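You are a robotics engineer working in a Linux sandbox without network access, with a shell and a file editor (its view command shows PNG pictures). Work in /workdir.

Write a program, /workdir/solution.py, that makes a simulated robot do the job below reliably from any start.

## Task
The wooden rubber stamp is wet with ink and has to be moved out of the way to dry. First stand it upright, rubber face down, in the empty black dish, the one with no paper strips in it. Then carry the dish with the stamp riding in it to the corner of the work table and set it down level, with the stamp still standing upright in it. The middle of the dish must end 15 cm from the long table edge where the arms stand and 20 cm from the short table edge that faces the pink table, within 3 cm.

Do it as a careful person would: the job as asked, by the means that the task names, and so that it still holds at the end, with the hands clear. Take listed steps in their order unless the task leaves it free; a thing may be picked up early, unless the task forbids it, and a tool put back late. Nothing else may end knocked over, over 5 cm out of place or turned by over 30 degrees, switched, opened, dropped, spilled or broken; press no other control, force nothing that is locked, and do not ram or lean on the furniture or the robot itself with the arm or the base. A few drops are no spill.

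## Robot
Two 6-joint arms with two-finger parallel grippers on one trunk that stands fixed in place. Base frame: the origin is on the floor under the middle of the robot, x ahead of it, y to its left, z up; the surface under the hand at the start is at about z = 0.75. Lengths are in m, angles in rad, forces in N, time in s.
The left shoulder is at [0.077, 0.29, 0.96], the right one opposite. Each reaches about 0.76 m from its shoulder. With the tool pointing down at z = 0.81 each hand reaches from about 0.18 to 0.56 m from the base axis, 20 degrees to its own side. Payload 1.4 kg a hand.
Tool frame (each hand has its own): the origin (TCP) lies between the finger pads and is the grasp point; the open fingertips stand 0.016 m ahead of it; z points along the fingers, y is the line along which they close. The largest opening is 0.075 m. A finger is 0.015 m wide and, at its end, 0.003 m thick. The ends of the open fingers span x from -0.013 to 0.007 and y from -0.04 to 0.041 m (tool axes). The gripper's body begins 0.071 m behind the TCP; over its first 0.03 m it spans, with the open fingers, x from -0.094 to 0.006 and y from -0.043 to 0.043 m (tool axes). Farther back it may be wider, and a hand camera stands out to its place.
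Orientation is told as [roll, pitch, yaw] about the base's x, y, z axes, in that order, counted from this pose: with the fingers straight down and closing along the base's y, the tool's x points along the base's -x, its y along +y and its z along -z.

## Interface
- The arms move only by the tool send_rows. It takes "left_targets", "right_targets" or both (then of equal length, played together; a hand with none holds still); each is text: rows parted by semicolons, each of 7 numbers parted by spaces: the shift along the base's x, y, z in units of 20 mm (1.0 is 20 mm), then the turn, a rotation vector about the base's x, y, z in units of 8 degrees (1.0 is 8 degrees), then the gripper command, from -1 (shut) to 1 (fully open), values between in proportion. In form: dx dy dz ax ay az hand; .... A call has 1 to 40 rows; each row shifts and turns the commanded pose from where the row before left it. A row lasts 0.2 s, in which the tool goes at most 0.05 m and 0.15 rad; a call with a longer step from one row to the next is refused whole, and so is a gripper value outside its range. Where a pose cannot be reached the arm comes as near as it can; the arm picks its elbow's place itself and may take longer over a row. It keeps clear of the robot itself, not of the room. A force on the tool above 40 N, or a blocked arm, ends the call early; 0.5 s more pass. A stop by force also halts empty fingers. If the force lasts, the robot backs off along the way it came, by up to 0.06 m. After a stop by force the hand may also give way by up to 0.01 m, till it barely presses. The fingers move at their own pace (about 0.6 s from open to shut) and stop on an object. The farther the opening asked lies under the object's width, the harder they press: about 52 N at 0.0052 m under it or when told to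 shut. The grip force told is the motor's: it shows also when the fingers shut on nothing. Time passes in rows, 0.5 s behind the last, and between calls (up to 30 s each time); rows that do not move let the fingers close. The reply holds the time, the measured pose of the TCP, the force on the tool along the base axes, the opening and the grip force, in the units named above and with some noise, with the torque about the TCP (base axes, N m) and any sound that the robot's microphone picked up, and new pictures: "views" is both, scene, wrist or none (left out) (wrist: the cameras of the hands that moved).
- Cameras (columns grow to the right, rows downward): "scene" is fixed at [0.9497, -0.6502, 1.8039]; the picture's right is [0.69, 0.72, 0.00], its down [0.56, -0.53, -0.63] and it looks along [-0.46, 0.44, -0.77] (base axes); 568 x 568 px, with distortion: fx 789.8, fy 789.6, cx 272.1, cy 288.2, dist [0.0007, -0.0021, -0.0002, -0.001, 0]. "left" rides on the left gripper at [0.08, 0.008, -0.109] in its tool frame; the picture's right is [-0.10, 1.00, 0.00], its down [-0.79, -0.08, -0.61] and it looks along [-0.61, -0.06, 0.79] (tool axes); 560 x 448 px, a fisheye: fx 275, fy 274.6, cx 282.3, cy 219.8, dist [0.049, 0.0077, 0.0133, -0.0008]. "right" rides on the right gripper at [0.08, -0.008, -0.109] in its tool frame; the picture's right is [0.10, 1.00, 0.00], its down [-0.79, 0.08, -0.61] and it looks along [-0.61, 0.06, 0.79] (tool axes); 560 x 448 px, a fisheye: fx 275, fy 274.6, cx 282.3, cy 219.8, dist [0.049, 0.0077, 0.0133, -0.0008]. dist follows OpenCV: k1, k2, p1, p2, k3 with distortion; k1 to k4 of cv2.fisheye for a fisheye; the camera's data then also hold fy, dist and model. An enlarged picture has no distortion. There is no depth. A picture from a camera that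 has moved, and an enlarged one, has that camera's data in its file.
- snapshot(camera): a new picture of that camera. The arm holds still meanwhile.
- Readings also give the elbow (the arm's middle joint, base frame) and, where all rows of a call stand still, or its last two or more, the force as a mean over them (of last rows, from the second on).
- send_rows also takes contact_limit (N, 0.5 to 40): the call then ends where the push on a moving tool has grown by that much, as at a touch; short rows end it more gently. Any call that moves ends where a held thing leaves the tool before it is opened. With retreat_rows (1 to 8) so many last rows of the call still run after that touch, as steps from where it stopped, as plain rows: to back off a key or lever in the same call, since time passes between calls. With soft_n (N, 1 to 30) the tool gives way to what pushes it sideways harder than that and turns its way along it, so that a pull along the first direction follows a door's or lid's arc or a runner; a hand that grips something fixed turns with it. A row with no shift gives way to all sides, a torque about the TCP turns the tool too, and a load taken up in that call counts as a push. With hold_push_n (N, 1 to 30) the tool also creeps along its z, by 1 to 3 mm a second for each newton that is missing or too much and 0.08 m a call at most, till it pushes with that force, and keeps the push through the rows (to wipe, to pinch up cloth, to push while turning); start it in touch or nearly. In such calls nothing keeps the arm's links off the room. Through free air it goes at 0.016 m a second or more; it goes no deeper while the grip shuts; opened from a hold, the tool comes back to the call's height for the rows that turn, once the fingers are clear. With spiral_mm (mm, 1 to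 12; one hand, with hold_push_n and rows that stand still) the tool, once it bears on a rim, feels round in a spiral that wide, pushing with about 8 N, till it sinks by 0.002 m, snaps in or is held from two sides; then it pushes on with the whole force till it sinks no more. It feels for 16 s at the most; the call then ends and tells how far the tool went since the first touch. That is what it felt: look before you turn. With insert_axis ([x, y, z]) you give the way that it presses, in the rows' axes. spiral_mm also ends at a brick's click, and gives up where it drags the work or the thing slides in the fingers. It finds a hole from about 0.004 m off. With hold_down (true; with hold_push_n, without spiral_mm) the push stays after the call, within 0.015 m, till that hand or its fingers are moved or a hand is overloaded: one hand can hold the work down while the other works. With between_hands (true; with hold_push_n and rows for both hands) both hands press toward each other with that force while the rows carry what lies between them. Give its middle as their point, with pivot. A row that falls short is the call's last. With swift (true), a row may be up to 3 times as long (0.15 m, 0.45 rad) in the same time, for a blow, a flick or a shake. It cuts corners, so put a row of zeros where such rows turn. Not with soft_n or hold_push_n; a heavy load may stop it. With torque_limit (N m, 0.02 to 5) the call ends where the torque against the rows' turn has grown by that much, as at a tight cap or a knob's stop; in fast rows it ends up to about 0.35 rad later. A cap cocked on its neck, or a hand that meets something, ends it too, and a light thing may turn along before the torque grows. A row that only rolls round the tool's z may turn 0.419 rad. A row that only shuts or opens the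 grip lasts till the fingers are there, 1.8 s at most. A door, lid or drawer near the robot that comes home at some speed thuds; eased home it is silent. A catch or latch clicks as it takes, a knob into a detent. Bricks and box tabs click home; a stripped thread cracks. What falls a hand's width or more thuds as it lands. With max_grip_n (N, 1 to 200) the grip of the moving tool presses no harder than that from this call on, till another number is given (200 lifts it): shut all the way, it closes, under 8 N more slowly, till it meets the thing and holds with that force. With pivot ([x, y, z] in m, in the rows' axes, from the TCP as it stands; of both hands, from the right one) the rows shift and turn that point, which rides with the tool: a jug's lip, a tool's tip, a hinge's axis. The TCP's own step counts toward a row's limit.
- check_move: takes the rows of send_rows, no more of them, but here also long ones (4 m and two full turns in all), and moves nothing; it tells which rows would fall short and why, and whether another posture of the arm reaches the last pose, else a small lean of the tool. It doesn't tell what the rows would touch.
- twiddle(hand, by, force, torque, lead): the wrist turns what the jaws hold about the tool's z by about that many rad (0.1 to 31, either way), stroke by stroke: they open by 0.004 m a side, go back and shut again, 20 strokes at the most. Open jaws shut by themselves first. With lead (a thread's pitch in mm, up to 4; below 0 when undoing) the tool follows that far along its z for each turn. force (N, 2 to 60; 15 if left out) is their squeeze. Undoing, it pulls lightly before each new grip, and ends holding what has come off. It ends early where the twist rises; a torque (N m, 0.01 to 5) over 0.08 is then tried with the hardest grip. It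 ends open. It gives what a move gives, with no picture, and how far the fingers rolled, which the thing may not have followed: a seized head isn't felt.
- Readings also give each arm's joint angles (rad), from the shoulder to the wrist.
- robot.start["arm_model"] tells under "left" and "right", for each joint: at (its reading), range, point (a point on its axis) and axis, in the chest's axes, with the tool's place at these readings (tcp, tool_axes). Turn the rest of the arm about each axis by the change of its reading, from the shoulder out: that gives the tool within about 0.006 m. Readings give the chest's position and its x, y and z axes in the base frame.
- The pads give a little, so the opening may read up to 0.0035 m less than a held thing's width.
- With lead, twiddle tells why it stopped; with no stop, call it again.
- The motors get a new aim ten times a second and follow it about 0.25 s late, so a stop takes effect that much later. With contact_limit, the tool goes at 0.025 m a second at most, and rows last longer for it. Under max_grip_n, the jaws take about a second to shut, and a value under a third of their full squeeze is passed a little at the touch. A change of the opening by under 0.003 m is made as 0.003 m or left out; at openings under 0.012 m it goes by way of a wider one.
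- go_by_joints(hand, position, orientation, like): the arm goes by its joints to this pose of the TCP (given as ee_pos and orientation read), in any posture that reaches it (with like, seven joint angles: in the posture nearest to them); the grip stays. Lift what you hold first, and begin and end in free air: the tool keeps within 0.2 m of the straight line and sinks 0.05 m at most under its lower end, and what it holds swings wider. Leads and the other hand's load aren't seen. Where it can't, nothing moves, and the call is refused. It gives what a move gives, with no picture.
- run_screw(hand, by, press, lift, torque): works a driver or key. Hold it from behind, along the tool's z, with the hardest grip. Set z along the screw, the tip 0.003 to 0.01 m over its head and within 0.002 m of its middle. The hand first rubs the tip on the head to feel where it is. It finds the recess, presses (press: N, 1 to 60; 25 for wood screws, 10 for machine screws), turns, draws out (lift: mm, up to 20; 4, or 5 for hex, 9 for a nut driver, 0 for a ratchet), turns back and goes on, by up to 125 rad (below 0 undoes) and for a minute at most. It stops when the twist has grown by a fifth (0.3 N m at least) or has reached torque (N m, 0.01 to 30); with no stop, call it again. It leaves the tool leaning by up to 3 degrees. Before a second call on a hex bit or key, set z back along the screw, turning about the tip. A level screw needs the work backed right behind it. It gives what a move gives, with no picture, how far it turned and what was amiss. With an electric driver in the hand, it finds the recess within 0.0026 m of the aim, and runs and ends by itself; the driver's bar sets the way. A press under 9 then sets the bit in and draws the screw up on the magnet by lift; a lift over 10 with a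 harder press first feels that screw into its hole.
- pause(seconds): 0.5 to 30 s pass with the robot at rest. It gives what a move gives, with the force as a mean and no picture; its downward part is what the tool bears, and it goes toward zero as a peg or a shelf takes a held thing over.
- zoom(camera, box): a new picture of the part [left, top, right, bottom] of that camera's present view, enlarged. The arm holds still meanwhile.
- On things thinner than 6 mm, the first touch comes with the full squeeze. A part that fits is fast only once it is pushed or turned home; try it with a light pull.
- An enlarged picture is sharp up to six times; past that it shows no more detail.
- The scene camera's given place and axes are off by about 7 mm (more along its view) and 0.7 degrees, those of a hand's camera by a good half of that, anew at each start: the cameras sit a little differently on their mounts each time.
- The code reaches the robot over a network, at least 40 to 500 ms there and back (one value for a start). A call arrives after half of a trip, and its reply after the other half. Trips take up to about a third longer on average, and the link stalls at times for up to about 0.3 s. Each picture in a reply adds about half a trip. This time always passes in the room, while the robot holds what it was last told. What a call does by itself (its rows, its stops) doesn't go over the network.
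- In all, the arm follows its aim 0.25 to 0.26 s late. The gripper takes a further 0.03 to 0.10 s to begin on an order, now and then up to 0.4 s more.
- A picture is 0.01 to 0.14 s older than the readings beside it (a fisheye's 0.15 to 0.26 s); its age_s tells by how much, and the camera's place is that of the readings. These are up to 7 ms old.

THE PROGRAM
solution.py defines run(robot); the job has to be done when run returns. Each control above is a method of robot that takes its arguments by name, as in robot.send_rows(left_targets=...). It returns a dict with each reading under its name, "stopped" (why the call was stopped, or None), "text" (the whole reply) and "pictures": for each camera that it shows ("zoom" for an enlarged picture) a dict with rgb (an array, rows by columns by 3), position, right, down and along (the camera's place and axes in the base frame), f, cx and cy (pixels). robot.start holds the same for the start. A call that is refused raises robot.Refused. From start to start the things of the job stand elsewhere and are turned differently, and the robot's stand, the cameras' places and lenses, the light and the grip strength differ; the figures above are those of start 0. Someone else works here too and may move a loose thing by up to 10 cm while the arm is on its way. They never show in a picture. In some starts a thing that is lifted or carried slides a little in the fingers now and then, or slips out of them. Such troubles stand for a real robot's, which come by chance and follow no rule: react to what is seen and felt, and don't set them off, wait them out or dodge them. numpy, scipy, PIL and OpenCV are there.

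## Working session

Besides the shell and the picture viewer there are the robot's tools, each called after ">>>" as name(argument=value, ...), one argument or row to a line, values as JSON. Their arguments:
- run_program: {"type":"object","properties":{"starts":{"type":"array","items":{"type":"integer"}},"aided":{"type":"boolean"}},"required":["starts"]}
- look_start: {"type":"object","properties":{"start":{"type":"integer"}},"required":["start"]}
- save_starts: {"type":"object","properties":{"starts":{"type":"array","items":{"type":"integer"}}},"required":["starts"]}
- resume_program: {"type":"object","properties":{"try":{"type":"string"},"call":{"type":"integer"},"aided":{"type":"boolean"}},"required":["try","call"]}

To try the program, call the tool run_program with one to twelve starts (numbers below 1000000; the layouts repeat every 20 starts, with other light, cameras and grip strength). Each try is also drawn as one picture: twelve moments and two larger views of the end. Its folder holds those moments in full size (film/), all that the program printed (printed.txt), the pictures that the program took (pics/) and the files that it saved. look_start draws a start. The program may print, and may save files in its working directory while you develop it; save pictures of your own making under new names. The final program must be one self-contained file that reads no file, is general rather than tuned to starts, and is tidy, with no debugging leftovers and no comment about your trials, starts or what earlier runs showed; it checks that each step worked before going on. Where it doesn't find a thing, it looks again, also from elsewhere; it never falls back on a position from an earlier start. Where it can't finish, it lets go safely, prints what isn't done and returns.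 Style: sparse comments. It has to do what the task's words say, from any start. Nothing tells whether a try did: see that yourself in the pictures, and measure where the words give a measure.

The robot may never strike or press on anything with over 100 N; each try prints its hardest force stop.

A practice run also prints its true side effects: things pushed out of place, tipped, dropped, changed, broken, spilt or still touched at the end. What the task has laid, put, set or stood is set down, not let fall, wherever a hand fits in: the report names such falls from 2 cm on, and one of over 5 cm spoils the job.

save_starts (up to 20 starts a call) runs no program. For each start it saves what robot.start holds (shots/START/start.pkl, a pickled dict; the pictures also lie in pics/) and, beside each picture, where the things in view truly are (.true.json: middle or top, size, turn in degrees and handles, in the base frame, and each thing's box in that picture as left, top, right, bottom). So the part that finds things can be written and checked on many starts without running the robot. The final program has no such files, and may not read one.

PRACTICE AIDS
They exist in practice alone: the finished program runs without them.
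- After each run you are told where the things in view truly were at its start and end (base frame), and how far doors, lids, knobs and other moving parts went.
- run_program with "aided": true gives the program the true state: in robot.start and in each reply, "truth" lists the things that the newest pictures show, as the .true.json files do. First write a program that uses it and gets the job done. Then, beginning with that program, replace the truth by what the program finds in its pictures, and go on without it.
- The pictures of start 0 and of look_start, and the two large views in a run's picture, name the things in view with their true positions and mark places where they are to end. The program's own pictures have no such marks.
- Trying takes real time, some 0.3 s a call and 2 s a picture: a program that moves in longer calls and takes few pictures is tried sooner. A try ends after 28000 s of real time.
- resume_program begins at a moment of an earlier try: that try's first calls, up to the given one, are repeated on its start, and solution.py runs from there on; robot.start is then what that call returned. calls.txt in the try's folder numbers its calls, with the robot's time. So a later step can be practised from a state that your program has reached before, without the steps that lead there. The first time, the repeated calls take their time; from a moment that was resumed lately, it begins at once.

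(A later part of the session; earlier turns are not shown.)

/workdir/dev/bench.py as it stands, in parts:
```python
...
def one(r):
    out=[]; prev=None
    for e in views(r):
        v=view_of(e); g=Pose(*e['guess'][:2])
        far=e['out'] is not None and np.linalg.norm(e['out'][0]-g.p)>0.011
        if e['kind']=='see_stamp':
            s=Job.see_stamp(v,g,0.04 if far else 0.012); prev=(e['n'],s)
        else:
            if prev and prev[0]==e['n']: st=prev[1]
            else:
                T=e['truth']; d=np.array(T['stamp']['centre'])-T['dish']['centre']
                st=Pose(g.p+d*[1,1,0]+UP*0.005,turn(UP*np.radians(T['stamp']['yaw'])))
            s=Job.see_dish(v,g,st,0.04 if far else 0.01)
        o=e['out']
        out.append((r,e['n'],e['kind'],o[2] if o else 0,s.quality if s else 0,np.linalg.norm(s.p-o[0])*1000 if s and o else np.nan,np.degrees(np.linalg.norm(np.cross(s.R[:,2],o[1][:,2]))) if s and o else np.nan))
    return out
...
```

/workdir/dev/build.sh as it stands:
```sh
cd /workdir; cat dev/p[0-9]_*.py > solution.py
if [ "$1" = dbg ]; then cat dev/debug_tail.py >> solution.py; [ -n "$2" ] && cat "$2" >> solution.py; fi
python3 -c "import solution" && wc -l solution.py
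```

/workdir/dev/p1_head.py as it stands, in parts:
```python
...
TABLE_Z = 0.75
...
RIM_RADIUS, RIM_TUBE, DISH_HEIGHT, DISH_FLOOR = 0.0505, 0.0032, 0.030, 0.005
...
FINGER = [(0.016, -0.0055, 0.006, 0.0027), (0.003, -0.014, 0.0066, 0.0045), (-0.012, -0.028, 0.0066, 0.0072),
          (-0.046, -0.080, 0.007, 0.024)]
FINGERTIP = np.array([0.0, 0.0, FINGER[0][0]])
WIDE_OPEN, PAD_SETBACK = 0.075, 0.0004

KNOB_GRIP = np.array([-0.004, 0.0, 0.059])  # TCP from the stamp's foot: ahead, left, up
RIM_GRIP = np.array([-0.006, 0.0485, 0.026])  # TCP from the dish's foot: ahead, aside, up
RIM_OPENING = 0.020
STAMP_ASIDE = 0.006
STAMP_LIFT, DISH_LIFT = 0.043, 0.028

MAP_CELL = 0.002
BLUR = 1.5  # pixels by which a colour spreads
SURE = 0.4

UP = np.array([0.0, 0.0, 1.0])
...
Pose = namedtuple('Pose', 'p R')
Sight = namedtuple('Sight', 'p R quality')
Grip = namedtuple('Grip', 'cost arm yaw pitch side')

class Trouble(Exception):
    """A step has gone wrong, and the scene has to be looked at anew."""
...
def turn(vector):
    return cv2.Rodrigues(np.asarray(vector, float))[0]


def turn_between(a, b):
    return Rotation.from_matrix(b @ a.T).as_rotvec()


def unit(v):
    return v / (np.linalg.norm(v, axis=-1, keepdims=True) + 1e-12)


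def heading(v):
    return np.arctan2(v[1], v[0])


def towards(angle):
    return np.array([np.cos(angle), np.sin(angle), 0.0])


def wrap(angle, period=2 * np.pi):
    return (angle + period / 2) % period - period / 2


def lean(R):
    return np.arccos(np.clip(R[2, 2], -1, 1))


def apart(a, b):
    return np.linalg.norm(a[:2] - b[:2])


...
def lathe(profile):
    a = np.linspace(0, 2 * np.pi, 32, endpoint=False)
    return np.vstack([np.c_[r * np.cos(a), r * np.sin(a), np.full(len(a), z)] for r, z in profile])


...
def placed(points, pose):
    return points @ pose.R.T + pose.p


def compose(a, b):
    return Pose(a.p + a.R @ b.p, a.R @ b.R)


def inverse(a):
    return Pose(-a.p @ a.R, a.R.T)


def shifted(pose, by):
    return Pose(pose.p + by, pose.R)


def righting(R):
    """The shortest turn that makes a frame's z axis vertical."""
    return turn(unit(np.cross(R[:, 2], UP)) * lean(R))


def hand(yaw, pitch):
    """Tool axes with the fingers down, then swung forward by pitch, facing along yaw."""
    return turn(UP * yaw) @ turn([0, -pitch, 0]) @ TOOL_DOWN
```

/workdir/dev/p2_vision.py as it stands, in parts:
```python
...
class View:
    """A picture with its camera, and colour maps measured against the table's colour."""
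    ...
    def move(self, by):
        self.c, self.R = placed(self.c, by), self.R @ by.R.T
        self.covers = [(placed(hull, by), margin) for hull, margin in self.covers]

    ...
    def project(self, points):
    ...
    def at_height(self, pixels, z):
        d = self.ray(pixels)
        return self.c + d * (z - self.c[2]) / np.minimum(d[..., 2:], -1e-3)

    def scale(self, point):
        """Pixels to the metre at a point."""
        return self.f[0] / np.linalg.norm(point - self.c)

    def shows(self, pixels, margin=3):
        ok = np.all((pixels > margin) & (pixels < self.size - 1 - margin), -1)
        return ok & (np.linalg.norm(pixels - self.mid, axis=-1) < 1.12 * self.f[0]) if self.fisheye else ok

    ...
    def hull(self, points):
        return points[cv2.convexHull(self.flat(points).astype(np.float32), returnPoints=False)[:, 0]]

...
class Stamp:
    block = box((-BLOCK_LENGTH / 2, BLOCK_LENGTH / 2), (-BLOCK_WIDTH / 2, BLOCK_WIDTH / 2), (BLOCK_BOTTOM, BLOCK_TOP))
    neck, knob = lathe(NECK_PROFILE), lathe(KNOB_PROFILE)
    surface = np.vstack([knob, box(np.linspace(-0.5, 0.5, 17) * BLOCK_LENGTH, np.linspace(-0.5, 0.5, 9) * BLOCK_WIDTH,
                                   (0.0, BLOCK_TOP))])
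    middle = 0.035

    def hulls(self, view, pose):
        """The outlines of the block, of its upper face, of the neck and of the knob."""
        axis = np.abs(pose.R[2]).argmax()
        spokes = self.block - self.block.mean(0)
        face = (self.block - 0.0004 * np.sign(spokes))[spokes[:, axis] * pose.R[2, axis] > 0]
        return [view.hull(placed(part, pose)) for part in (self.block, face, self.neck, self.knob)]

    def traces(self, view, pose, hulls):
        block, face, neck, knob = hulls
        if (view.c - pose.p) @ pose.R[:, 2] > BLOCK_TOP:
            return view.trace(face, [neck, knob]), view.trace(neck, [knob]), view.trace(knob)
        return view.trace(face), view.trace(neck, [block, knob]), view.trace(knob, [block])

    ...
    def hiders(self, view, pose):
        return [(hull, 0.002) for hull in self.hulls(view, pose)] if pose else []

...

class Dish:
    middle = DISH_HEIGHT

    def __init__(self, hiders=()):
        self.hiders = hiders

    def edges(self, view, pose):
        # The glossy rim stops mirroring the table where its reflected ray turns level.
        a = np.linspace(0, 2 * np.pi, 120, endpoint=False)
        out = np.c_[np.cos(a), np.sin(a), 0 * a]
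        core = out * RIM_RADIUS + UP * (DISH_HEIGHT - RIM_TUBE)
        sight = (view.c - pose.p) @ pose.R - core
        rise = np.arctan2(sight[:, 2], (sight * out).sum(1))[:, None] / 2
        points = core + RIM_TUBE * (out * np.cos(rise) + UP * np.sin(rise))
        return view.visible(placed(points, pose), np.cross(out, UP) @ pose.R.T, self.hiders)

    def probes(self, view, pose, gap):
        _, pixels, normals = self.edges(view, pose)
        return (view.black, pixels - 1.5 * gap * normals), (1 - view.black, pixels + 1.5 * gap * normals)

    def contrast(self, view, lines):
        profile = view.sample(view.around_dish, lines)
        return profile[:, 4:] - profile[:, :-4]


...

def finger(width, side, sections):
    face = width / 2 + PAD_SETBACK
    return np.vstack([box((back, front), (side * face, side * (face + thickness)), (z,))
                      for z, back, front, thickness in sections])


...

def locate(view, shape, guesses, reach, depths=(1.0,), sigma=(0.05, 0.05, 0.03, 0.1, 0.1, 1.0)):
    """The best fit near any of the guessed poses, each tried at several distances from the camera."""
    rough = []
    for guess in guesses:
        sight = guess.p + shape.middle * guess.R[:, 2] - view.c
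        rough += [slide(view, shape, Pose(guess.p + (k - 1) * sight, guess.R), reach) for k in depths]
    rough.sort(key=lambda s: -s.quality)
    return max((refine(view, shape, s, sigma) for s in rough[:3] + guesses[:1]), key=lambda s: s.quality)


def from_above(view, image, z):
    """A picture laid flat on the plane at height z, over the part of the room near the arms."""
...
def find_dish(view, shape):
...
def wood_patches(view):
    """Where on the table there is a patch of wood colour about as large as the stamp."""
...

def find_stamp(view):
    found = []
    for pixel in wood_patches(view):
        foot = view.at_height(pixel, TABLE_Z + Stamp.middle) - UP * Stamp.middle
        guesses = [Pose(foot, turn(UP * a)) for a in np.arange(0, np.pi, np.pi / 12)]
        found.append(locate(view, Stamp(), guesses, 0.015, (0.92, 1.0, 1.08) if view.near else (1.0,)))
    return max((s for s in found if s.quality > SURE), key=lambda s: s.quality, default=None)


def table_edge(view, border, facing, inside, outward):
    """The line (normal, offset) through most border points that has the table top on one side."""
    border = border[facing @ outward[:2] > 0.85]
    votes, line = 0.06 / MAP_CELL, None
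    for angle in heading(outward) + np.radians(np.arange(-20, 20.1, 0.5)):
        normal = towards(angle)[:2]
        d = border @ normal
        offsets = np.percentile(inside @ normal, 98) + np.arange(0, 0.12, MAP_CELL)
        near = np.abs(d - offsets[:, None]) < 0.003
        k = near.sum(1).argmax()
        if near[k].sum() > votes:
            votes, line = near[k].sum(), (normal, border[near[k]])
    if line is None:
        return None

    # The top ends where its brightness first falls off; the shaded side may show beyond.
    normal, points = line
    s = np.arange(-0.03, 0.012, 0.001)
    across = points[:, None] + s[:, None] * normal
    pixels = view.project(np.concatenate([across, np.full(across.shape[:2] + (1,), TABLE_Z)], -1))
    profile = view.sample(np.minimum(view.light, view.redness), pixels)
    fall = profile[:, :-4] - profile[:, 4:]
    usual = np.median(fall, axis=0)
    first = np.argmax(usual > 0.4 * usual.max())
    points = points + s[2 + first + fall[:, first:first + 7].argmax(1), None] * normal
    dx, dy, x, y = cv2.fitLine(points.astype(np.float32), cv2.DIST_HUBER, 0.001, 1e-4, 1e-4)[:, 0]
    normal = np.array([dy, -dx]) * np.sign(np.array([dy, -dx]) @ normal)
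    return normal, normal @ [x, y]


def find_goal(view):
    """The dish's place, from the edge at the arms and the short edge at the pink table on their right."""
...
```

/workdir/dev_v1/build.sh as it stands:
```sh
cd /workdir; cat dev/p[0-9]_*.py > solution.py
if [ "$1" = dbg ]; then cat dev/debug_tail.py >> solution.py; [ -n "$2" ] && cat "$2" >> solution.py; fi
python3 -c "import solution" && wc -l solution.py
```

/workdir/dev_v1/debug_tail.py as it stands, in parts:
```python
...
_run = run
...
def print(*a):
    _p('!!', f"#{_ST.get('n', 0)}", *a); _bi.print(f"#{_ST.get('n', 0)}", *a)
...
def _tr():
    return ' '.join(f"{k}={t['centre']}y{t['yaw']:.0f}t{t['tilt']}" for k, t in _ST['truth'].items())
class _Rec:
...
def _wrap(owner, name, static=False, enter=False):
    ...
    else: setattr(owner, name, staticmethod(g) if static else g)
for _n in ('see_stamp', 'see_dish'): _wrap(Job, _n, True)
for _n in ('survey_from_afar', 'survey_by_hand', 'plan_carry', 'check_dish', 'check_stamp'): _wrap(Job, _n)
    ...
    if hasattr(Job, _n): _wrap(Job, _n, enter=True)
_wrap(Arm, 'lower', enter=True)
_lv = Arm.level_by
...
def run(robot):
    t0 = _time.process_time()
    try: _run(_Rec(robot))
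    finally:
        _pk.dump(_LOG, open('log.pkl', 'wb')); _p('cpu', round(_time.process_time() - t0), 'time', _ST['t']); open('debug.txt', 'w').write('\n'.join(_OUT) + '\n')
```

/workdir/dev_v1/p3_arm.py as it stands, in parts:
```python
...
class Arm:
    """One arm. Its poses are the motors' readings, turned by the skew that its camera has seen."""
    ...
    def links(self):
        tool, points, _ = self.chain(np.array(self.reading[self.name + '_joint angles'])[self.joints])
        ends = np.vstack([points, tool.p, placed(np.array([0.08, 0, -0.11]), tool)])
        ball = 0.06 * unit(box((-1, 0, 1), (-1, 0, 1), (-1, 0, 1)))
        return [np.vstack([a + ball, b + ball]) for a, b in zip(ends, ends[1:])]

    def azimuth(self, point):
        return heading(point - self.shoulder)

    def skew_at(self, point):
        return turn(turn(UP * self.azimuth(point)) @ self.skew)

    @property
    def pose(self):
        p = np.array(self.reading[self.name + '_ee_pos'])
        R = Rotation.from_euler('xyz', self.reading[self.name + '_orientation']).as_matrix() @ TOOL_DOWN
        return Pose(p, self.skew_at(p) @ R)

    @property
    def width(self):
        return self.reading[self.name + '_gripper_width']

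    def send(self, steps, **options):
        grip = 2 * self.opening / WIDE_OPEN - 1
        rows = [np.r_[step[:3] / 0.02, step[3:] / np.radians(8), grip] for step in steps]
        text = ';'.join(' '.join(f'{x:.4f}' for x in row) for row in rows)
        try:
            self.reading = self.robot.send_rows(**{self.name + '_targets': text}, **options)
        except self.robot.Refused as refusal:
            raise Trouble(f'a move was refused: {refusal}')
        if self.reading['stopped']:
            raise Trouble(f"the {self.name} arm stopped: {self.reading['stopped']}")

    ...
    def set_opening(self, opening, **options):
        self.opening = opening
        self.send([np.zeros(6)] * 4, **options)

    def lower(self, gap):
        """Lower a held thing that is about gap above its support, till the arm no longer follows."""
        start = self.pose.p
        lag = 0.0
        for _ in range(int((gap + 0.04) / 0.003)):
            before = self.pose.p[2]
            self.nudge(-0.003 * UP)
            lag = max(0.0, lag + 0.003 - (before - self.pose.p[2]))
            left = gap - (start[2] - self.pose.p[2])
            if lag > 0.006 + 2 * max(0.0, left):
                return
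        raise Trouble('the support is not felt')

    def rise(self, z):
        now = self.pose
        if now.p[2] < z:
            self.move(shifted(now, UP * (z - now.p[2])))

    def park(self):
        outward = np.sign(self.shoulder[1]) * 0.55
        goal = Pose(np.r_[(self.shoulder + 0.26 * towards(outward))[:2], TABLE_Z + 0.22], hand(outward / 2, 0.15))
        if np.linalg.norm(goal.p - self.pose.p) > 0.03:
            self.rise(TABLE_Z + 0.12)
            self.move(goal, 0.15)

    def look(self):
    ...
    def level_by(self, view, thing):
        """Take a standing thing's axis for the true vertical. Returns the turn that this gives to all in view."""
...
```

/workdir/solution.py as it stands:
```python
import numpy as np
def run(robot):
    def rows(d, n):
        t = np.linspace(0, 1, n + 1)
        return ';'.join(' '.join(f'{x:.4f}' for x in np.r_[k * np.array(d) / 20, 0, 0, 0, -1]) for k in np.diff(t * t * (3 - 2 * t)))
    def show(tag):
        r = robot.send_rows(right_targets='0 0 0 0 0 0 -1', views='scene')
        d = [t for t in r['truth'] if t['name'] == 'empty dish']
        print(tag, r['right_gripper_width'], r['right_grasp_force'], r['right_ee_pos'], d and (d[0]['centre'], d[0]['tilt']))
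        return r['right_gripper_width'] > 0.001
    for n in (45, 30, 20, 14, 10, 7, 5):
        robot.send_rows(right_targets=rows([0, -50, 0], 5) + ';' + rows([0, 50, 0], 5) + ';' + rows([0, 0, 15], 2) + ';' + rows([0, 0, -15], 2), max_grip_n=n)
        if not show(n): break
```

```bash
cd /workdir; python3 - <<'E'
s=open('dev/p1_head.py').read()
s=s.replace("""KNOB_GRIP = np.array([-0.004, 0.0, 0.059])  # TCP from the stamp's foot: ahead, left, up
""","""KNOB = np.array([0.0, 0.0, 0.064])
KNOB_IN_HAND, KNOB_AT_TIPS = np.array([-0.0055, 0.0, -0.003]), np.array([-0.002, 0.0, 0.006])
""")
s=s.replace("WIDE_OPEN, PAD_SETBACK = 0.075, 0.0004\n","CAMERA, CAMERA_RADIUS = np.array([0.08, 0.0, -0.109]), 0.03\nWIDE_OPEN, PAD_SETBACK = 0.075, 0.0004\n")
s=s.replace("RIM_OPENING = 0.020\n","RIM_OPENING, KNOB_OPENING = 0.020, 0.050\n")
s=s.replace("STAMP_LIFT, DISH_LIFT = 0.043, 0.028\n","STAMP_LIFT, DISH_LIFT = 0.043, 0.028\nSTANDING_PITCH = np.radians([-45, 55])  # the hand's limits while a stamp in it stands on the table\nUPRIGHT = np.radians(12)\n")
s=s.replace("Grip = namedtuple","Scene = namedtuple('Scene', 'dish stamp goal')\nGrip = namedtuple")
open('dev/p1_head.py','w').write(s)

s=open('dev/p2_vision.py').read()
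s=s.replace("""    middle = 0.035

""","""    middle = 0.035
    standing = [turn(UP * yaw) for yaw in np.radians(np.arange(0, 180, 15))]
    fallen = [Rotation.from_euler('zyz', [roll, tilt, yaw], degrees=True).as_matrix()
              for roll, tilts in ((0, (30, 55, 112)), (90, (35, 62, 90)), (45, (55,)), (135, (55,)))
              for tilt in tilts for yaw in range(0, 360, 15)]

""")
s=s.replace("""class Dish:
    middle = DISH_HEIGHT
""","""class Dish:
    surface = lathe([(RIM_RADIUS, z) for z in np.linspace(0, DISH_HEIGHT, 6)])
    middle = DISH_HEIGHT
""")
a=s.index('def find_stamp(view):'); b=s.index('def table_edge(')
s=s[:a]+'''def find_stamp(view):
    found = []
    for pixel in wood_patches(view):
        middle = view.at_height(pixel, TABLE_Z + Stamp.middle)
        depths = (0.92, 1.0, 1.08) if view.near else (1.0,)
        for turns, doubt in ((Stamp.standing, 0.0), (Stamp.fallen, 0.06)):
            guesses = [Pose(middle - Stamp.middle * R[:, 2], R) for R in turns]
            stamp = locate(view, Stamp(), guesses, 0.015, depths, tries=3 + len(turns) // 30)
            found.append(stamp._replace(quality=stamp.quality - doubt))
            if stamp.quality > CERTAIN:
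                return stamp
    return max((s for s in found if s.quality > SURE), key=lambda s: s.quality, default=None)


def bare_spots(view):
    """Places on the table with nothing near them."""
    table, _, points = from_above(view, view.table, TABLE_Z)
    gap = MAP_CELL * cv2.distanceTransform((cv2.blur(table, (3, 3)) > 0.5).astype(np.uint8), cv2.DIST_L2, 5)
    return list(points[::15, ::15][gap[::15, ::15] > 0.06])


'''+s[b:]
s=s.replace("sigma=(0.05, 0.05, 0.03, 0.1, 0.1, 1.0)):","sigma=(0.05, 0.05, 0.03, 0.1, 0.1, 1.0), tries=3):").replace("rough[:3] + guesses[:1]","rough[:tries] + guesses[:1]")
s=s.replace("""def finger(width""","""def lowest(stamp):
    return placed(Stamp.surface, stamp)[:, 2].min()


def finger(width""")
open('dev/p2_vision.py','w').write(s)
s=open('dev/p1_head.py').read()
s=s.replace("SURE = 0.4\n","SURE, CERTAIN = 0.4, 0.85\n")
open('dev/p1_head.py','w').write(s)

s=open('dev/p3_arm.py').read()
s=s.replace("placed(np.array([0.08, 0, -0.11]), tool)","placed(CAMERA, tool)")
s=s.replace('''    def send(self, steps''','''    @property
    def holding(self):
        return self.opening == 0 and self.width > 0.0025

    def send(self, steps''')
a=s.index("        try:\n            self.reading = self.robot.send_rows"); b=s.index("        if self.reading['stopped']:")
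s=s[:a]+"        self.reading = self.robot.send_rows(**{self.name + '_targets': text}, **options)\n"+s[b:]
s=s.replace('''raise Trouble(f"the {self.name} arm stopped: {self.reading['stopped']}")''','''raise Trouble(f"the {self.name} arm {self.reading['stopped']}")''')
s=s.replace('''    def lower(self, gap):
        """Lower a held thing that is about gap above its support, till the arm no longer follows."""''','''    def lower(self, gap, give=0.006):
        """Lower a held thing that is about gap above its support, till the arm no longer follows."""''')
s=s.replace("int((gap + 0.04) / 0.003)","int((gap + 0.06) / 0.003)").replace("if lag > 0.006 + 2 * max(0.0, left):","if lag > give + 2 * max(0.0, left):")
open('dev/p3_arm.py','w').write(s)
E
cat > dev/p4_job.py <<'E'
# ---------------------------------------------------------------- choosing grips

def knob_pose(stamp, yaw, pitch):
    knob, R = placed(KNOB, stamp), hand(yaw, pitch)
    return Pose(knob - R @ (KNOB_IN_HAND if knob[2] - lowest(stamp) > 0.03 else KNOB_AT_TIPS), R)


def rim_pose(foot, yaw, pitch, side):
    """The pinch on the rim that has the dish to the hand's left (side 1) or right (side -1)."""
    return Pose(foot + turn(UP * yaw) @ (RIM_GRIP * [1, -side, 1]), hand(yaw, pitch))


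def above(pose, height):
    """A waypoint over a grip, drawn back towards the robot the more the higher it is."""
    ahead = unit(np.cross(pose.R[:, 1], UP))
    return shifted(pose, UP * height - 0.6 * max(0.0, height - 0.045) * ahead)


def hovering(held, R, spot, z):
    """The tool pose with these axes that has the stamp's foot over a spot and its lowest point at z."""
    stamp = compose(Pose(np.zeros(3), R), held)
    return Pose(np.r_[(spot - stamp.p)[:2], z - lowest(stamp)], R)


def room(tool, opening, shape, pose):
    """The gap between a thing and the hand with its fingers and camera."""
    points = placed(shape.surface, compose(inverse(tool), pose))
    z, back, front, thickness = np.array(FINGER[::-1]).T
    x, y, depth = points.T
    aside = np.abs(y) - opening / 2 - np.interp(depth, z, thickness)
    along = np.maximum(x - np.interp(depth, z, front), np.interp(depth, z, back) - x)
    return min(np.maximum.reduce([aside, along, depth - z[-1]]).min(),
               np.linalg.norm(points - CAMERA, axis=1).min() - CAMERA_RADIUS)


def grip_cost(grip, failed):
    """A hand that leans forward a little sees best; a grip like one that has just failed comes last."""
    alike = sum(other.arm is grip.arm and other.side == grip.side and abs(other.yaw - grip.yaw) < 0.4 for other in failed)
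    return grip._replace(cost=grip.cost + 3 * (grip.pitch - np.radians(22)) ** 2 + 0.3 * alike)


def cheapest(grips):
    return sorted((grip for grip in grips if grip.cost < 50), key=lambda grip: grip.cost)


def rim_grips(arm, dish, stamp):
    for yaw in arm.azimuth(dish.p) + np.radians(np.arange(-90, 91, 15)):
        for pitch in np.radians([15, 25, 35]):
            for side in (1, -1):
                pose = rim_pose(dish.p, yaw, pitch, side)
                gap = room(pose, RIM_OPENING, Stamp, stamp) if stamp else 0.008
                if gap > 0.001:
                    yield Grip(arm.strain(shifted(pose, 0.04 * UP)) + 300 * max(0.0, 0.007 - gap), arm, yaw, pitch, side)


def best_yaw(arms, foot, grip):
    """The cost and the yaw with which all these arms best hold the dish at a place."""
    return min((sum(arm.strain(shifted(rim_pose(foot, yaw, grip.pitch, grip.side), 0.04 * UP)) for arm in arms), yaw)
               for yaw in np.radians(np.arange(-75, 76, 15)))


def stamp_spot(dish, grip):
    """Where in the dish the stamp leaves most room for the pinch on the rim."""
    return dish.p + UP * DISH_FLOOR + grip.side * STAMP_ASIDE * towards(grip.yaw + np.pi / 2)


def stamp_turns(stamp, grip):
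    """Turns that bring the stamp's long side about in line with that pinch, with their costs."""
    least = wrap(grip.yaw - heading(stamp.R[:, 0]), np.pi)
    return [(2 * slack ** 2, least + half + slack) for half in (-np.pi, 0, np.pi)
            for slack in np.radians([-24, -12, 0, 12, 24]) if abs(least + half + slack) < 2.2]


def knob_grips(arm, stamp, spot=None, turns=None):
    """Grips on the standing stamp; with a spot, those that also get it there with one of the turns."""
    def strains(pose, yaws):
        return [min(99, arm.strain(shifted(knob_pose(pose, yaw, pitch), STAMP_LIFT * UP))) for yaw in yaws]

    fan = np.radians(np.arange(-96, 97, 12))
    for pitch in np.radians([15, 25, 35, 45]):
        yaws = arm.azimuth(stamp.p) + fan
        costs = strains(stamp, yaws)
        if spot is not None:
            ends = arm.azimuth(spot) + fan
            there = strains(Pose(spot, np.eye(3)), ends)
            costs += np.min([slack + np.interp(yaws + by, ends, there, 99, 99) for slack, by in turns], axis=0)
        yield from (Grip(cost, arm, yaw, pitch, 0) for cost, yaw in zip(costs, yaws))


def righting_grips(arm, stamp, dish):
    """Grips across the knob of a fallen stamp that can swing it upright."""
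    for way in (1, -1):
        yaw = heading(-way * stamp.R[:, 2])
        for pitch in np.radians(np.arange(-35, 46, 10)):
            end = pitch - way * lean(stamp.R)
            short = abs(end - np.clip(end, *STANDING_PITCH))
            pose = knob_pose(stamp, yaw, pitch)
            if short < 0.45 and room(pose, KNOB_OPENING, Dish, dish) > 0.001:
                strain = max(arm.strain(pose), arm.strain(above(pose, 0.07)))
                yield Grip(strain + 8 * short + 3 * (end - np.radians(22)) ** 2, arm, yaw, pitch, 0)


def stands_in(stamp, dish):
    local = compose(inverse(dish), stamp)
    return lean(local.R) < UPRIGHT and np.hypot(*local.p[:2]) < 0.025 and abs(local.p[2] - DISH_FLOOR) < 0.012


# ---------------------------------------------------------------- seeing the things

def on_table(view, thing, shape, z=TABLE_Z):
    """A thing seen from afar, slid along its line of sight till it rests at the height z."""
    middle = thing.p + shape.middle * thing.R[:, 2]
    height = middle[2] - placed(shape.surface, thing)[:, 2].min()
    return shifted(thing, view.at_height(view.project(middle), z + height) - middle)


def see_stamp(view, guess, reach=0.008):
    wide = reach > 0.015
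    guesses = [Pose(guess.p, turn(UP * a) @ guess.R) for a in ((0, -0.2, 0.2) if wide else (0,))]
    stamp = locate(view, Stamp(), guesses, reach, (0.88, 0.94, 1.0, 1.06, 1.12) if wide else (0.96, 1.0, 1.04))
    return stamp if stamp.quality > SURE else None


def see_dish(view, guess, stamp, reach=0.008):
    depths = np.linspace(0.85, 1.15, 11) if reach > 0.015 else np.linspace(0.94, 1.06, 5)
    dish = locate(view, Dish(Stamp().hiders(view, stamp)), [guess], reach, depths)
    return dish if dish.quality > SURE else None


def resting_stamp(arm, guess, reach):
    view = arm.look()
    stamp = see_stamp(view, guess, reach)
    if not stamp:
        raise Trouble('the stamp is not where it was')
    return compose(arm.level_by(view, stamp), stamp) if lean(guess.R) < UPRIGHT else stamp


def resting_dish(arm, dish, stamp, reach):
    """The dish, and the stamp in it if that shows."""
    view = arm.look()
    seen = see_stamp(view, stamp, reach)
    dish = see_dish(view, dish, seen or stamp, reach)
    if not dish:
        raise Trouble('the dish is not where it was')
    change = arm.level_by(view, dish)
    return compose(change, dish), seen and compose(change, seen)


def held_stamp(arm, view, held):
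    """The stamp's pose in the tool frame."""
    if not 0.02 < arm.width < 0.034:
        raise Trouble('the knob is not between the fingers')
    guess = compose(arm.pose, held)
    stamp = see_stamp(view, guess) or see_stamp(view, guess, 0.025)
    if not stamp:
        raise Trouble('the stamp has moved in the fingers')
    return compose(inverse(arm.pose), stamp)


def held_dish(arm, held, rider):
    """The dish's pose in the tool frame; rider is the stamp's pose in the dish."""
    if not 0.0025 < arm.width < 0.015:
        raise Trouble('the rim is not between the fingers')
    view, guess = arm.look(), compose(arm.pose, held)
    dish = see_dish(view, guess, compose(guess, rider)) or see_dish(view, guess, compose(guess, rider), 0.02)
    if not dish:
        raise Trouble('the dish has moved in the fingers')
    return compose(inverse(arm.pose), Pose(dish.p, guess.R @ righting(guess.R.T @ dish.R).T))


# ---------------------------------------------------------------- the job

class Job:
    def __init__(self, robot):
        self.robot = robot
        self.arms = self.left, self.right = Arm(robot, 'left'), Arm(robot, 'right')
        self.failed = []

    # ---- surveying

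    def scene_view(self, around=None, view=None):
        if around is None:
            picture = self.robot.snapshot(camera='scene')['pictures']['scene']
        else:
            half = int(np.clip(0.11 * view.scale(around), 48, 140))
            u, v = (int(x) for x in np.clip(view.project(around), half, view.size - 1 - half))
            picture = self.robot.zoom(camera='scene', box=[u - half, v - half, u + half, v + half])['pictures']['zoom']
        view = View(picture)
        view.covers = [(view.hull(link), -0.015) for arm in self.arms for link in arm.links()]
        return view

    def survey_from_afar(self):
        view = self.scene_view()
        dish, stamp = find_dish(view, Dish()), None
        places = [view.at_height(pixel, TABLE_Z + Stamp.middle) for pixel in wood_patches(view)]
        if dish:
            dish = on_table(view, Pose(dish.p, np.eye(3)), Dish)
            close = self.scene_view(dish.p + UP * DISH_HEIGHT, view)
            stamp = find_stamp(close) if all(apart(place, dish.p) < 0.07 for place in places[:1]) else None
            better = locate(close, Dish(Stamp().hiders(close, stamp)), [dish], 0.009, (0.98, 1.0, 1.02))
            if better.quality > SURE:
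                dish = on_table(close, Pose(better.p, np.eye(3)), Dish)
        for place in places:
            if not stamp or stamp.quality < 0.7:
                other = find_stamp(self.scene_view(place, view))
                stamp = other if other and (not stamp or other.quality > stamp.quality) else stamp
        if stamp:
            inside = dish and apart(on_table(view, stamp, Stamp).p, dish.p) < RIM_RADIUS
            stamp = on_table(view, stamp, Stamp, TABLE_Z + (DISH_FLOOR if inside else 0.0))
        return Scene(dish, stamp, find_goal(view))

    def survey_by_hand(self, arm, at, pitch):
        arm.move(Pose(np.r_[at[:2], TABLE_Z + 0.21], hand(0, pitch)), 0.15)
        arm.set_opening(WIDE_OPEN)
        view = arm.look()
        arm.park()
        stamp = find_stamp(view)
        dish = find_dish(view, Dish(Stamp().hiders(view, stamp)))
        if dish:
            change = arm.level_by(view, dish)
            drop = Pose(UP * (TABLE_Z - compose(change, dish).p[2]), np.eye(3))
            view.move(drop)
            dish, stamp = (thing and compose(drop, compose(change, thing)) for thing in (dish, stamp))
        return Scene(dish, stamp, find_goal(view))

    def survey(self):
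        """The scene camera's view, and the hands' where something is missing, in doubt or said to be done."""
        for arm in self.arms:
            arm.park()
        dish, stamp, goal = self.survey_from_afar()
        lookouts = [(self.right, (0.36, -0.15), 0.1), (self.left, (0.36, 0.2), 0.3), (self.right, (0.34, 0.0), 0.3),
                    (self.right, (0.42, -0.3), 0.2), (self.left, (0.38, 0.42), 0.3)]
        arrived = dish and goal is not None and apart(dish.p, goal) < 0.06
        second_look = arrived or (stamp and len(self.failed) % 3 == 2)
        if arrived:
            lookouts.insert(0, (self.right, goal - [0.09, 0, 0], 0.09))
        elif second_look:
            lookouts.insert(0, (self.left if stamp.p[1] > 0 else self.right, (min(stamp.p[0] - 0.12, 0.4), stamp.p[1]), 0.2))

        for lookout in lookouts:
            if dish and stamp and goal is not None and not second_look:
                break
            seen, second_look = self.survey_by_hand(*lookout), False
            if seen.dish:
                if dish and apart(dish.p, seen.dish.p) < 0.05:
                    offset = seen.dish.p - dish.p
                    stamp, goal = stamp and shifted(stamp, offset), None if goal is None else goal + offset
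                dish = seen.dish
            stamp = seen.stamp or stamp
            if seen.goal is not None and (goal is None or (arrived and seen.dish and apart(goal, seen.goal) < 0.03)):
                goal = seen.goal
        for thing, name in ((dish, 'dish'), (stamp, 'stamp'), (goal, "table's corner")):
            if thing is None:
                raise Trouble(f'the {name} is not in sight')
        return Scene(dish, stamp, goal)

    # ---- the stamp

    def take_stamp(self, stamp, grip):
        """Lift the stamp. Returns its pose in the tool frame and the table's height as this arm reads it."""
        arm, standing, base = grip.arm, lean(stamp.R) < UPRIGHT, lowest(stamp) - TABLE_Z
        yaw_to_axis = grip.yaw - heading(stamp.R[:, 2])

        def grasp(height):
            return above(knob_pose(stamp, grip.yaw if standing else heading(stamp.R[:, 2]) + yaw_to_axis, grip.pitch), height)

        arm.move(grasp(0.085), 0.15)
        arm.set_opening(WIDE_OPEN)
        stamp = resting_stamp(arm, stamp, 0.04)
        if not standing:
            arm.set_opening(KNOB_OPENING)
        for height in (0.04, 0.0, 0.0, 0.0, 0.0):
            arm.move(grasp(height), within=0.004 if height else 0.002)
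            stamp = resting_stamp(arm, stamp, 0.014)
            if np.linalg.norm(grasp(0).p - arm.pose.p) < 0.003:
                break
        if np.linalg.norm(grasp(0).p - arm.pose.p) > 0.007:
            raise Trouble('the hand does not get round the knob')
        held = compose(inverse(arm.pose), stamp)
        arm.set_opening(0.0, max_grip_n=30)
        held = held_stamp(arm, arm.look(), held)
        arm.move(shifted(arm.pose, UP * (STAMP_LIFT - base)), within=0.004)
        return held, lowest(stamp) - base

    def put_stamp_down(self, arm, held, floor, dish, near):
        """Stand the stamp on a bare part of the table."""
        start, foot = arm.pose, compose(arm.pose, held).p
        pitch = np.clip(np.arctan2(-held.R[0, 2], -held.R[2, 2]), *STANDING_PITCH)
        for spot in sorted(bare_spots(self.scene_view()), key=lambda spot: apart(spot, near))[:80]:
            options = [hand(arm.azimuth(spot) + yaw, pitch) for yaw in np.radians(np.arange(-90, 91, 15))]
            costs = [arm.strain(hovering(held, R, spot, floor + STAMP_LIFT)) + np.linalg.norm(turn_between(start.R, R))
                     if room(hovering(held, R, spot, floor), WIDE_OPEN, Dish, dish) > 0.015 else np.inf for R in options]
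            if min(costs) < np.inf:
                break
        else:
            raise Trouble('there is no bare place for the stamp')
        R = options[np.argmin(costs)]
        for part in np.linspace(0.2, 1, 5):
            on_the_way = turn(part * turn_between(start.R, R)) @ start.R
            arm.move(hovering(held, on_the_way, foot + part * (spot - foot), floor + STAMP_LIFT))
        arm.move(hovering(held, R, spot, floor + 0.014), within=0.004)
        arm.lower(0.014)
        arm.set_opening(WIDE_OPEN)
        arm.move(above(arm.pose, 0.045))

    @staticmethod
    def axes_in_dish(arm, held, dish, rim_grip):
        """The upright stamp's axes, in line with the coming pinch, with which this arm reaches the dish best."""
        stamp = compose(arm.pose, held)
        options = []
        for slack, by in stamp_turns(stamp, rim_grip):
            over = Pose(stamp_spot(dish, rim_grip) + 0.03 * UP, turn(UP * (heading(stamp.R[:, 0]) + by)))
            options.append((slack + arm.strain(compose(over, inverse(held))), over.R))
        cost, R = min(options, key=lambda option: option[0])
        if cost == np.inf:
            raise Trouble('the dish is out of reach')
        return R

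    def bring_stamp(self, arm, held, dish, rim_grip):
        """Carry the stamp over the dish and down into it, steering by the hand's camera."""
        upright = self.axes_in_dish(arm, held, dish, rim_grip)
        heights, stage, seen = (STAMP_LIFT - DISH_FLOOR, 0.026, 0.010), 0, None
        for _ in range(30):
            stamp = compose(arm.pose, held)
            miss = stamp_spot(dish, rim_grip) + UP * heights[stage] - stamp.p
            if seen and np.hypot(*miss[:2]) < 0.003 and abs(miss[2]) < 0.005:
                stage += 1
                if stage == len(heights):
                    return stamp, dish
                continue
            part = min(1.0, 0.07 / np.hypot(*miss[:2]))
            step = Pose(stamp.p + miss * [part, part, 1], turn(part * turn_between(stamp.R, upright)) @ stamp.R)
            arm.move(compose(step, inverse(held)), within=None if part < 1 else 0.003)

            view = arm.look()
            held = held_stamp(arm, view, held)
            stamp = compose(arm.pose, held)
            if apart(stamp.p, dish.p) > 0.15:
                continue
            seen = see_dish(view, dish, stamp, 0.012 if seen else 0.04)
            if not seen and stage == 0:
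                seen = find_dish(view, Dish(Stamp().hiders(view, stamp)))
                upright = self.axes_in_dish(arm, held, seen or dish, rim_grip)
            if seen:
                dish = compose(arm.level_by(view, seen), seen)
            elif apart(stamp.p, dish.p) < 0.01:
                raise Trouble('the dish is not where it was')
        raise Trouble('the stamp does not come to rest over the dish')

    def stand_stamp(self, dish, stamp, grip, rim_grip):
        arm = grip.arm
        held, floor = self.take_stamp(stamp, grip)
        try:
            stamp, dish = self.bring_stamp(arm, held_stamp(arm, arm.look(), held), dish, rim_grip)
        except Trouble:
            if arm.holding:
                arm.move(hovering(held, arm.pose.R, compose(arm.pose, held).p, floor + STAMP_LIFT), within=0.004)
                self.put_stamp_down(arm, held, floor, dish, stamp.p)
            raise
        held = compose(inverse(arm.pose), stamp)
        arm.lower(stamp.p[2] - dish.p[2] - DISH_FLOOR)
        stamp = compose(arm.pose, held)
        arm.set_opening(WIDE_OPEN)
        arm.move(above(arm.pose, 0.06))
        dish, stamp = resting_dish(arm, dish, stamp, 0.014)
        if not (stamp and stands_in(stamp, dish)):
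            raise Trouble('the stamp does not stand in the dish')

    # ---- the dish

    def take_dish(self, dish, stamp, grip):
        """Pinch the rim. Returns the dish and the stamp as the hand has seen them."""
        arm = grip.arm

        def pinch(height):
            outward = -grip.side * towards(grip.yaw + np.pi / 2)
            return above(shifted(rim_pose(dish.p, grip.yaw, grip.pitch, grip.side), 0.0015 * outward), height)

        arm.move(pinch(0.11), 0.15)
        arm.set_opening(WIDE_OPEN)
        dish, stamp = resting_dish(arm, dish, stamp, 0.035)
        if not (stamp and stands_in(stamp, dish)):
            raise Trouble('the stamp does not stand in the dish')
        if room(pinch(0), RIM_OPENING, Stamp, stamp) < -0.001:
            raise Trouble('the stamp is in the way of the fingers')
        arm.set_opening(RIM_OPENING)
        for height in (0.06, 0.03, 0.0, 0.0):
            for _ in range(3):
                arm.move(pinch(height), within=0.002)
                dish, seen = resting_dish(arm, dish, stamp, 0.012)
                stamp = seen or stamp
                if apart(pinch(height).p, arm.pose.p) < 0.003:
                    break
            if np.linalg.norm(pinch(0).p - arm.pose.p) < 0.003:
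                break
        if np.linalg.norm(pinch(0).p - arm.pose.p) > 0.006:
            raise Trouble('the fingers do not get over the rim')
        arm.set_opening(0.0, max_grip_n=45)
        return dish, stamp

    def carry_dish(self, dish, stamp, grip, place, yaw):
        arm = grip.arm
        start, stamp = self.take_dish(dish, stamp, grip)
        if apart(start.p, dish.p) < 0.025:
            place = place + start.p - dish.p
        rider, floor = compose(inverse(start), stamp), start.p[2]
        held = held_dish(arm, compose(inverse(arm.pose), start), rider)
        end = Pose(np.r_[place[:2], floor + DISH_LIFT], turn(UP * (yaw - grip.yaw)) @ start.R)
        try:
            arm.move(shifted(arm.pose, UP * DISH_LIFT), 0.03, within=0.005)
            for _ in range(14):
                held = held_dish(arm, held, rider)
                now = compose(arm.pose, held)
                if apart(now.p, end.p) < 0.005 and lean(now.R) < 0.05:
                    break
                if placed(FINGERTIP, inverse(held))[2] > DISH_HEIGHT - 0.007:
                    raise Trouble('the dish is sliding out of the fingers')
                part = min(1.0, 0.08 / (apart(now.p, end.p) + 1e-6))
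                level = righting(now.R) @ now.R
                step = Pose(now.p + (end.p - now.p) * [part, part, 1], turn(part * turn_between(level, end.R)) @ level)
                arm.move(compose(step, inverse(held)))
        finally:
            if arm.holding:
                now = compose(arm.pose, held)
                low = Pose(np.r_[now.p[:2], floor + 0.012], righting(now.R) @ now.R)
                arm.move(compose(low, inverse(held)), 0.03, within=0.004)
                arm.lower(compose(arm.pose, held).p[2] - floor)
                arm.set_opening(RIM_OPENING - 0.002)
        arm.move(above(arm.pose, 0.04), 0.03)
        arm.move(above(arm.pose, 0.06))

    # ---- the whole

    def rank(self, grips):
        return cheapest(grip_cost(grip, filter(None, self.failed)) for grip in grips)

    def plan_carry(self, dish, stamp, goal):
        """A grip, and the place and yaw to carry the dish to: the goal, or else where the other arm can take over."""
        halfway = np.array([goal[0] - 0.04, 0.0, TABLE_Z])
        plans = []
        for arm in self.arms:
            for grip in self.rank(rim_grips(arm, dish, stamp))[:6]:
                cost, yaw = best_yaw([arm], goal, grip)
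                plans.append((grip.cost + cost, grip, goal, yaw))
                if cost == np.inf and apart(dish.p, halfway) > 0.04:
                    cost, yaw = best_yaw(self.arms, halfway, grip)
                    plans.append((grip.cost + cost + 2, grip, halfway, yaw))
        plans = sorted((plan for plan in plans if plan[0] < np.inf), key=lambda plan: plan[0])
        return plans[0][1:] if plans else None

    def move_stamp_aside(self, dish, stamp, grip, near):
        held, floor = self.take_stamp(stamp, grip)
        self.put_stamp_down(grip.arm, held_stamp(grip.arm, grip.arm.look(), held), floor, dish, near)

    def next_step(self, dish, stamp, goal):
        """The grip of the step that the scene calls for, and that step."""
        carry = stands_in(stamp, dish) and self.plan_carry(dish, stamp, goal)
        if carry:
            return carry[0], lambda: self.carry_dish(dish, stamp, *carry)
        carry = self.plan_carry(dish, None, goal)
        if not carry:
            raise Trouble('the dish is out of reach')
        if lean(stamp.R) < UPRIGHT:
            spot, turns = stamp_spot(dish, carry[0]), stamp_turns(stamp, carry[0])
            grips = self.rank(grip for arm in self.arms for grip in knob_grips(arm, stamp, spot, turns))
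            if grips:
                return grips[0], lambda: self.stand_stamp(dish, stamp, grips[0], carry[0])
            grips = self.rank(grip for arm in self.arms for grip in knob_grips(arm, stamp))
            near = np.array([goal[0] - 0.05, 0.0, TABLE_Z])
        else:
            grips = self.rank(grip for arm in self.arms for grip in righting_grips(arm, stamp, dish))
            near = stamp.p
        if not grips:
            raise Trouble('no hand can take the stamp')
        return grips[0], lambda: self.move_stamp_aside(dish, stamp, grips[0], near)

    def let_go(self):
        for arm in self.arms:
            try:
                if arm.holding:
                    arm.lower(0.0, give=0.014)
            finally:
                if arm.opening == 0:
                    arm.set_opening(KNOB_OPENING if arm.width > 0.015 else RIM_OPENING - 0.002)
                arm.rise(TABLE_Z + 0.13)


def run(robot):
    job, scene = Job(robot), None
    for steps_left in range(20, -1, -1):
        grip = scene = None
        try:
            scene = job.survey()
            if stands_in(scene.stamp, scene.dish) and apart(scene.dish.p, scene.goal) < (0.025 if job.failed else 0.018):
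                print('Done: the stamp stands in the dish, and the dish at the corner.')
                return
            if not steps_left or len(job.failed) >= 8:
                break
            grip, step = job.next_step(*scene)
            step()
            job.failed.clear()
        except (Trouble, robot.Refused) as trouble:
            print(f'Looking again: {trouble}.')
            job.failed.append(grip)
            try:
                job.let_go()
            except (Trouble, robot.Refused) as second:
                print(f'While letting go: {second}.')
            if len(job.failed) > 8:
                break
    if not (scene and stands_in(scene.stamp, scene.dish)):
        print('Not done: the stamp is not seen to stand in the dish.')
    print('Not done: the dish with the stamp is not seen at the corner.')
E
python3 - <<'E'
s=open('/workdir/dev/debug_tail.py').read()
a=s.index("for _n in ('see_stamp', 'see_dish')"); b=s.index("_wrap(Arm, 'lower'")
s=s[:a]+'''for _n in ('see_stamp', 'see_dish', 'held_stamp', 'held_dish', 'find_stamp'): _wrap(globals(), _n)
for _n in ('survey_from_afar', 'survey_by_hand', 'plan_carry'): _wrap(Job, _n)
for _n in ('take_stamp', 'bring_stamp', 'take_dish', 'carry_dish', 'stand_stamp', 'put_stamp_down', 'move_stamp_aside'): _wrap(Job, _n, enter=True)
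'''+s[b:]
s=s.replace("    try: _run(_Rec(robot))","    try:\n        rec = _Rec(robot)\n        if '_prepare' in globals(): _prepare(rec)\n        _run(rec)")
open('/workdir/dev/debug_tail.py','w').write(s)
s=open('/workdir/dev/bench.py').read().replace('Job.see_','see_'); open('/workdir/dev/bench.py','w').write(s)
E
sh dev/build.sh dbg; cat dev/t5.py
```

```text
1268 solution.py
import sys,time; sys.path.insert(0,'/workdir/dev')
from lib import *
class Rb: pass
for i in range(20):
    d,T=start(i); r=Rb(); r.start=d; J=Job(r); t0=time.time()
    D=Pose(np.array(T['empty dish']['centre'])-[0,0,.015],np.eye(3)); S=Pose(np.array(T['rubber stamp']['centre'])-[0,0,.039],turn(UP*np.radians(T['rubber stamp']['yaw'])))
    G=np.array(T['work table corner by the pink table']['top'])+[.02,0,0]
    c=J.plan_carry(D,None,G); g=c[1]; t1=time.time(); k=knob_grip(J.arms,S,stamp_spot(D,g),g)
    f=lambda x:f"{x.cost:.2f} {x.arm.name} y{np.degrees(x.yaw-x.arm.azimuth(D.p if x.side else S.p)):.0f} p{np.degrees(x.pitch):.0f} s{x.side}"
    print(i,f'{c[0]:.2f}',f(g),c[2][:2].round(2),round(np.degrees(c[3])),'|',f(k),'room %.4f'%room_for_finger(rim_pose(D.p,g.yaw,g.pitch,g.side),Pose(stamp_spot(D,g),turn(UP*(g.yaw+.4)))),round(t1-t0,1),round(time.time()-t1,1))
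```

```bash
cd /workdir; sed -i 's/elif apart(stamp.p, dish.p) < 0.01:/elif apart(stamp.p, dish.p) < 0.015:/' dev/p4_job.py
cat > dev/x_common.py <<'E'

def _prepare(robot):
    rng = np.random.default_rng(int(abs(sum(robot.start['left_ee_pos']) + 7 * sum(robot.start['right_ee_pos'])) * 1e4) + SEED)
    mode = MODES[rng.integers(len(MODES))]
    J = Job(robot); dish, stamp, goal = J.survey()
    carry = J.plan_carry(dish, None, goal)
    grip = J.rank(g for a in J.arms for g in knob_grips(a, stamp, stamp_spot(dish, carry[0]), stamp_turns(stamp, carry[0])))[0]
    arm = grip.arm
    def push(stamp):
        d = stamp.R[:, 1] * rng.choice([-1, 1]); d[2] = 0
        R = hand(arm.azimuth(stamp.p), 0.45); top = stamp.p + UP * 0.078
        arm.move(Pose(top - 0.045 * d + UP * 0.05, R), 0.15); arm.set_opening(0.004)
        arm.move(Pose(top - 0.045 * d, R), within=0.003); arm.move(Pose(top + 0.025 * d, R), 0.04); arm.rise(0.88)
    if mode == 'rim':
        held, floor = J.take_stamp(stamp, grip)
        u = towards(heading(stamp.p - dish.p) + rng.uniform(-0.5, 0.5)); r = rng.uniform(0.035, 0.062)
        arm.move(hovering(held, arm.pose.R, dish.p + u * (r + 0.03), floor + STAMP_LIFT), within=0.003)
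        v = arm.look(); seen = see_dish(v, dish, compose(arm.pose, held), 0.04) or dish
        arm.move(hovering(held, arm.pose.R, seen.p + u * r, floor + STAMP_LIFT), within=0.003)
        arm.set_opening(WIDE_OPEN); arm.rise(0.9)
    if mode == 'table':
        arm.move(above(knob_pose(stamp, grip.yaw, grip.pitch), 0.085), 0.15); push(resting_stamp(arm, stamp, 0.04))
    if mode == 'dish':
        J.stand_stamp(dish, stamp, grip, carry[0]); push(resting_dish(arm, dish, Pose(stamp_spot(dish, carry[0]), turn(UP * carry[0].yaw)), 0.035)[1])
    arm.set_opening(WIDE_OPEN); arm.park(); r = robot.send_rows(left_targets='0 0 0 0 0 0 1', views='scene')
    print('PREPARED', mode, _tr())
    robot.start = dict(robot.start, **{k: v for k, v in r.items() if k.startswith(('left_', 'right_'))})
E
(echo; echo "SEED = 0; MODES = ['rim', 'rim', 'table', 'dish']"; cat dev/x_common.py) > dev/x1.py; sh dev/build.sh dbg dev/x1.py
```

```text
1297 solution.py
```

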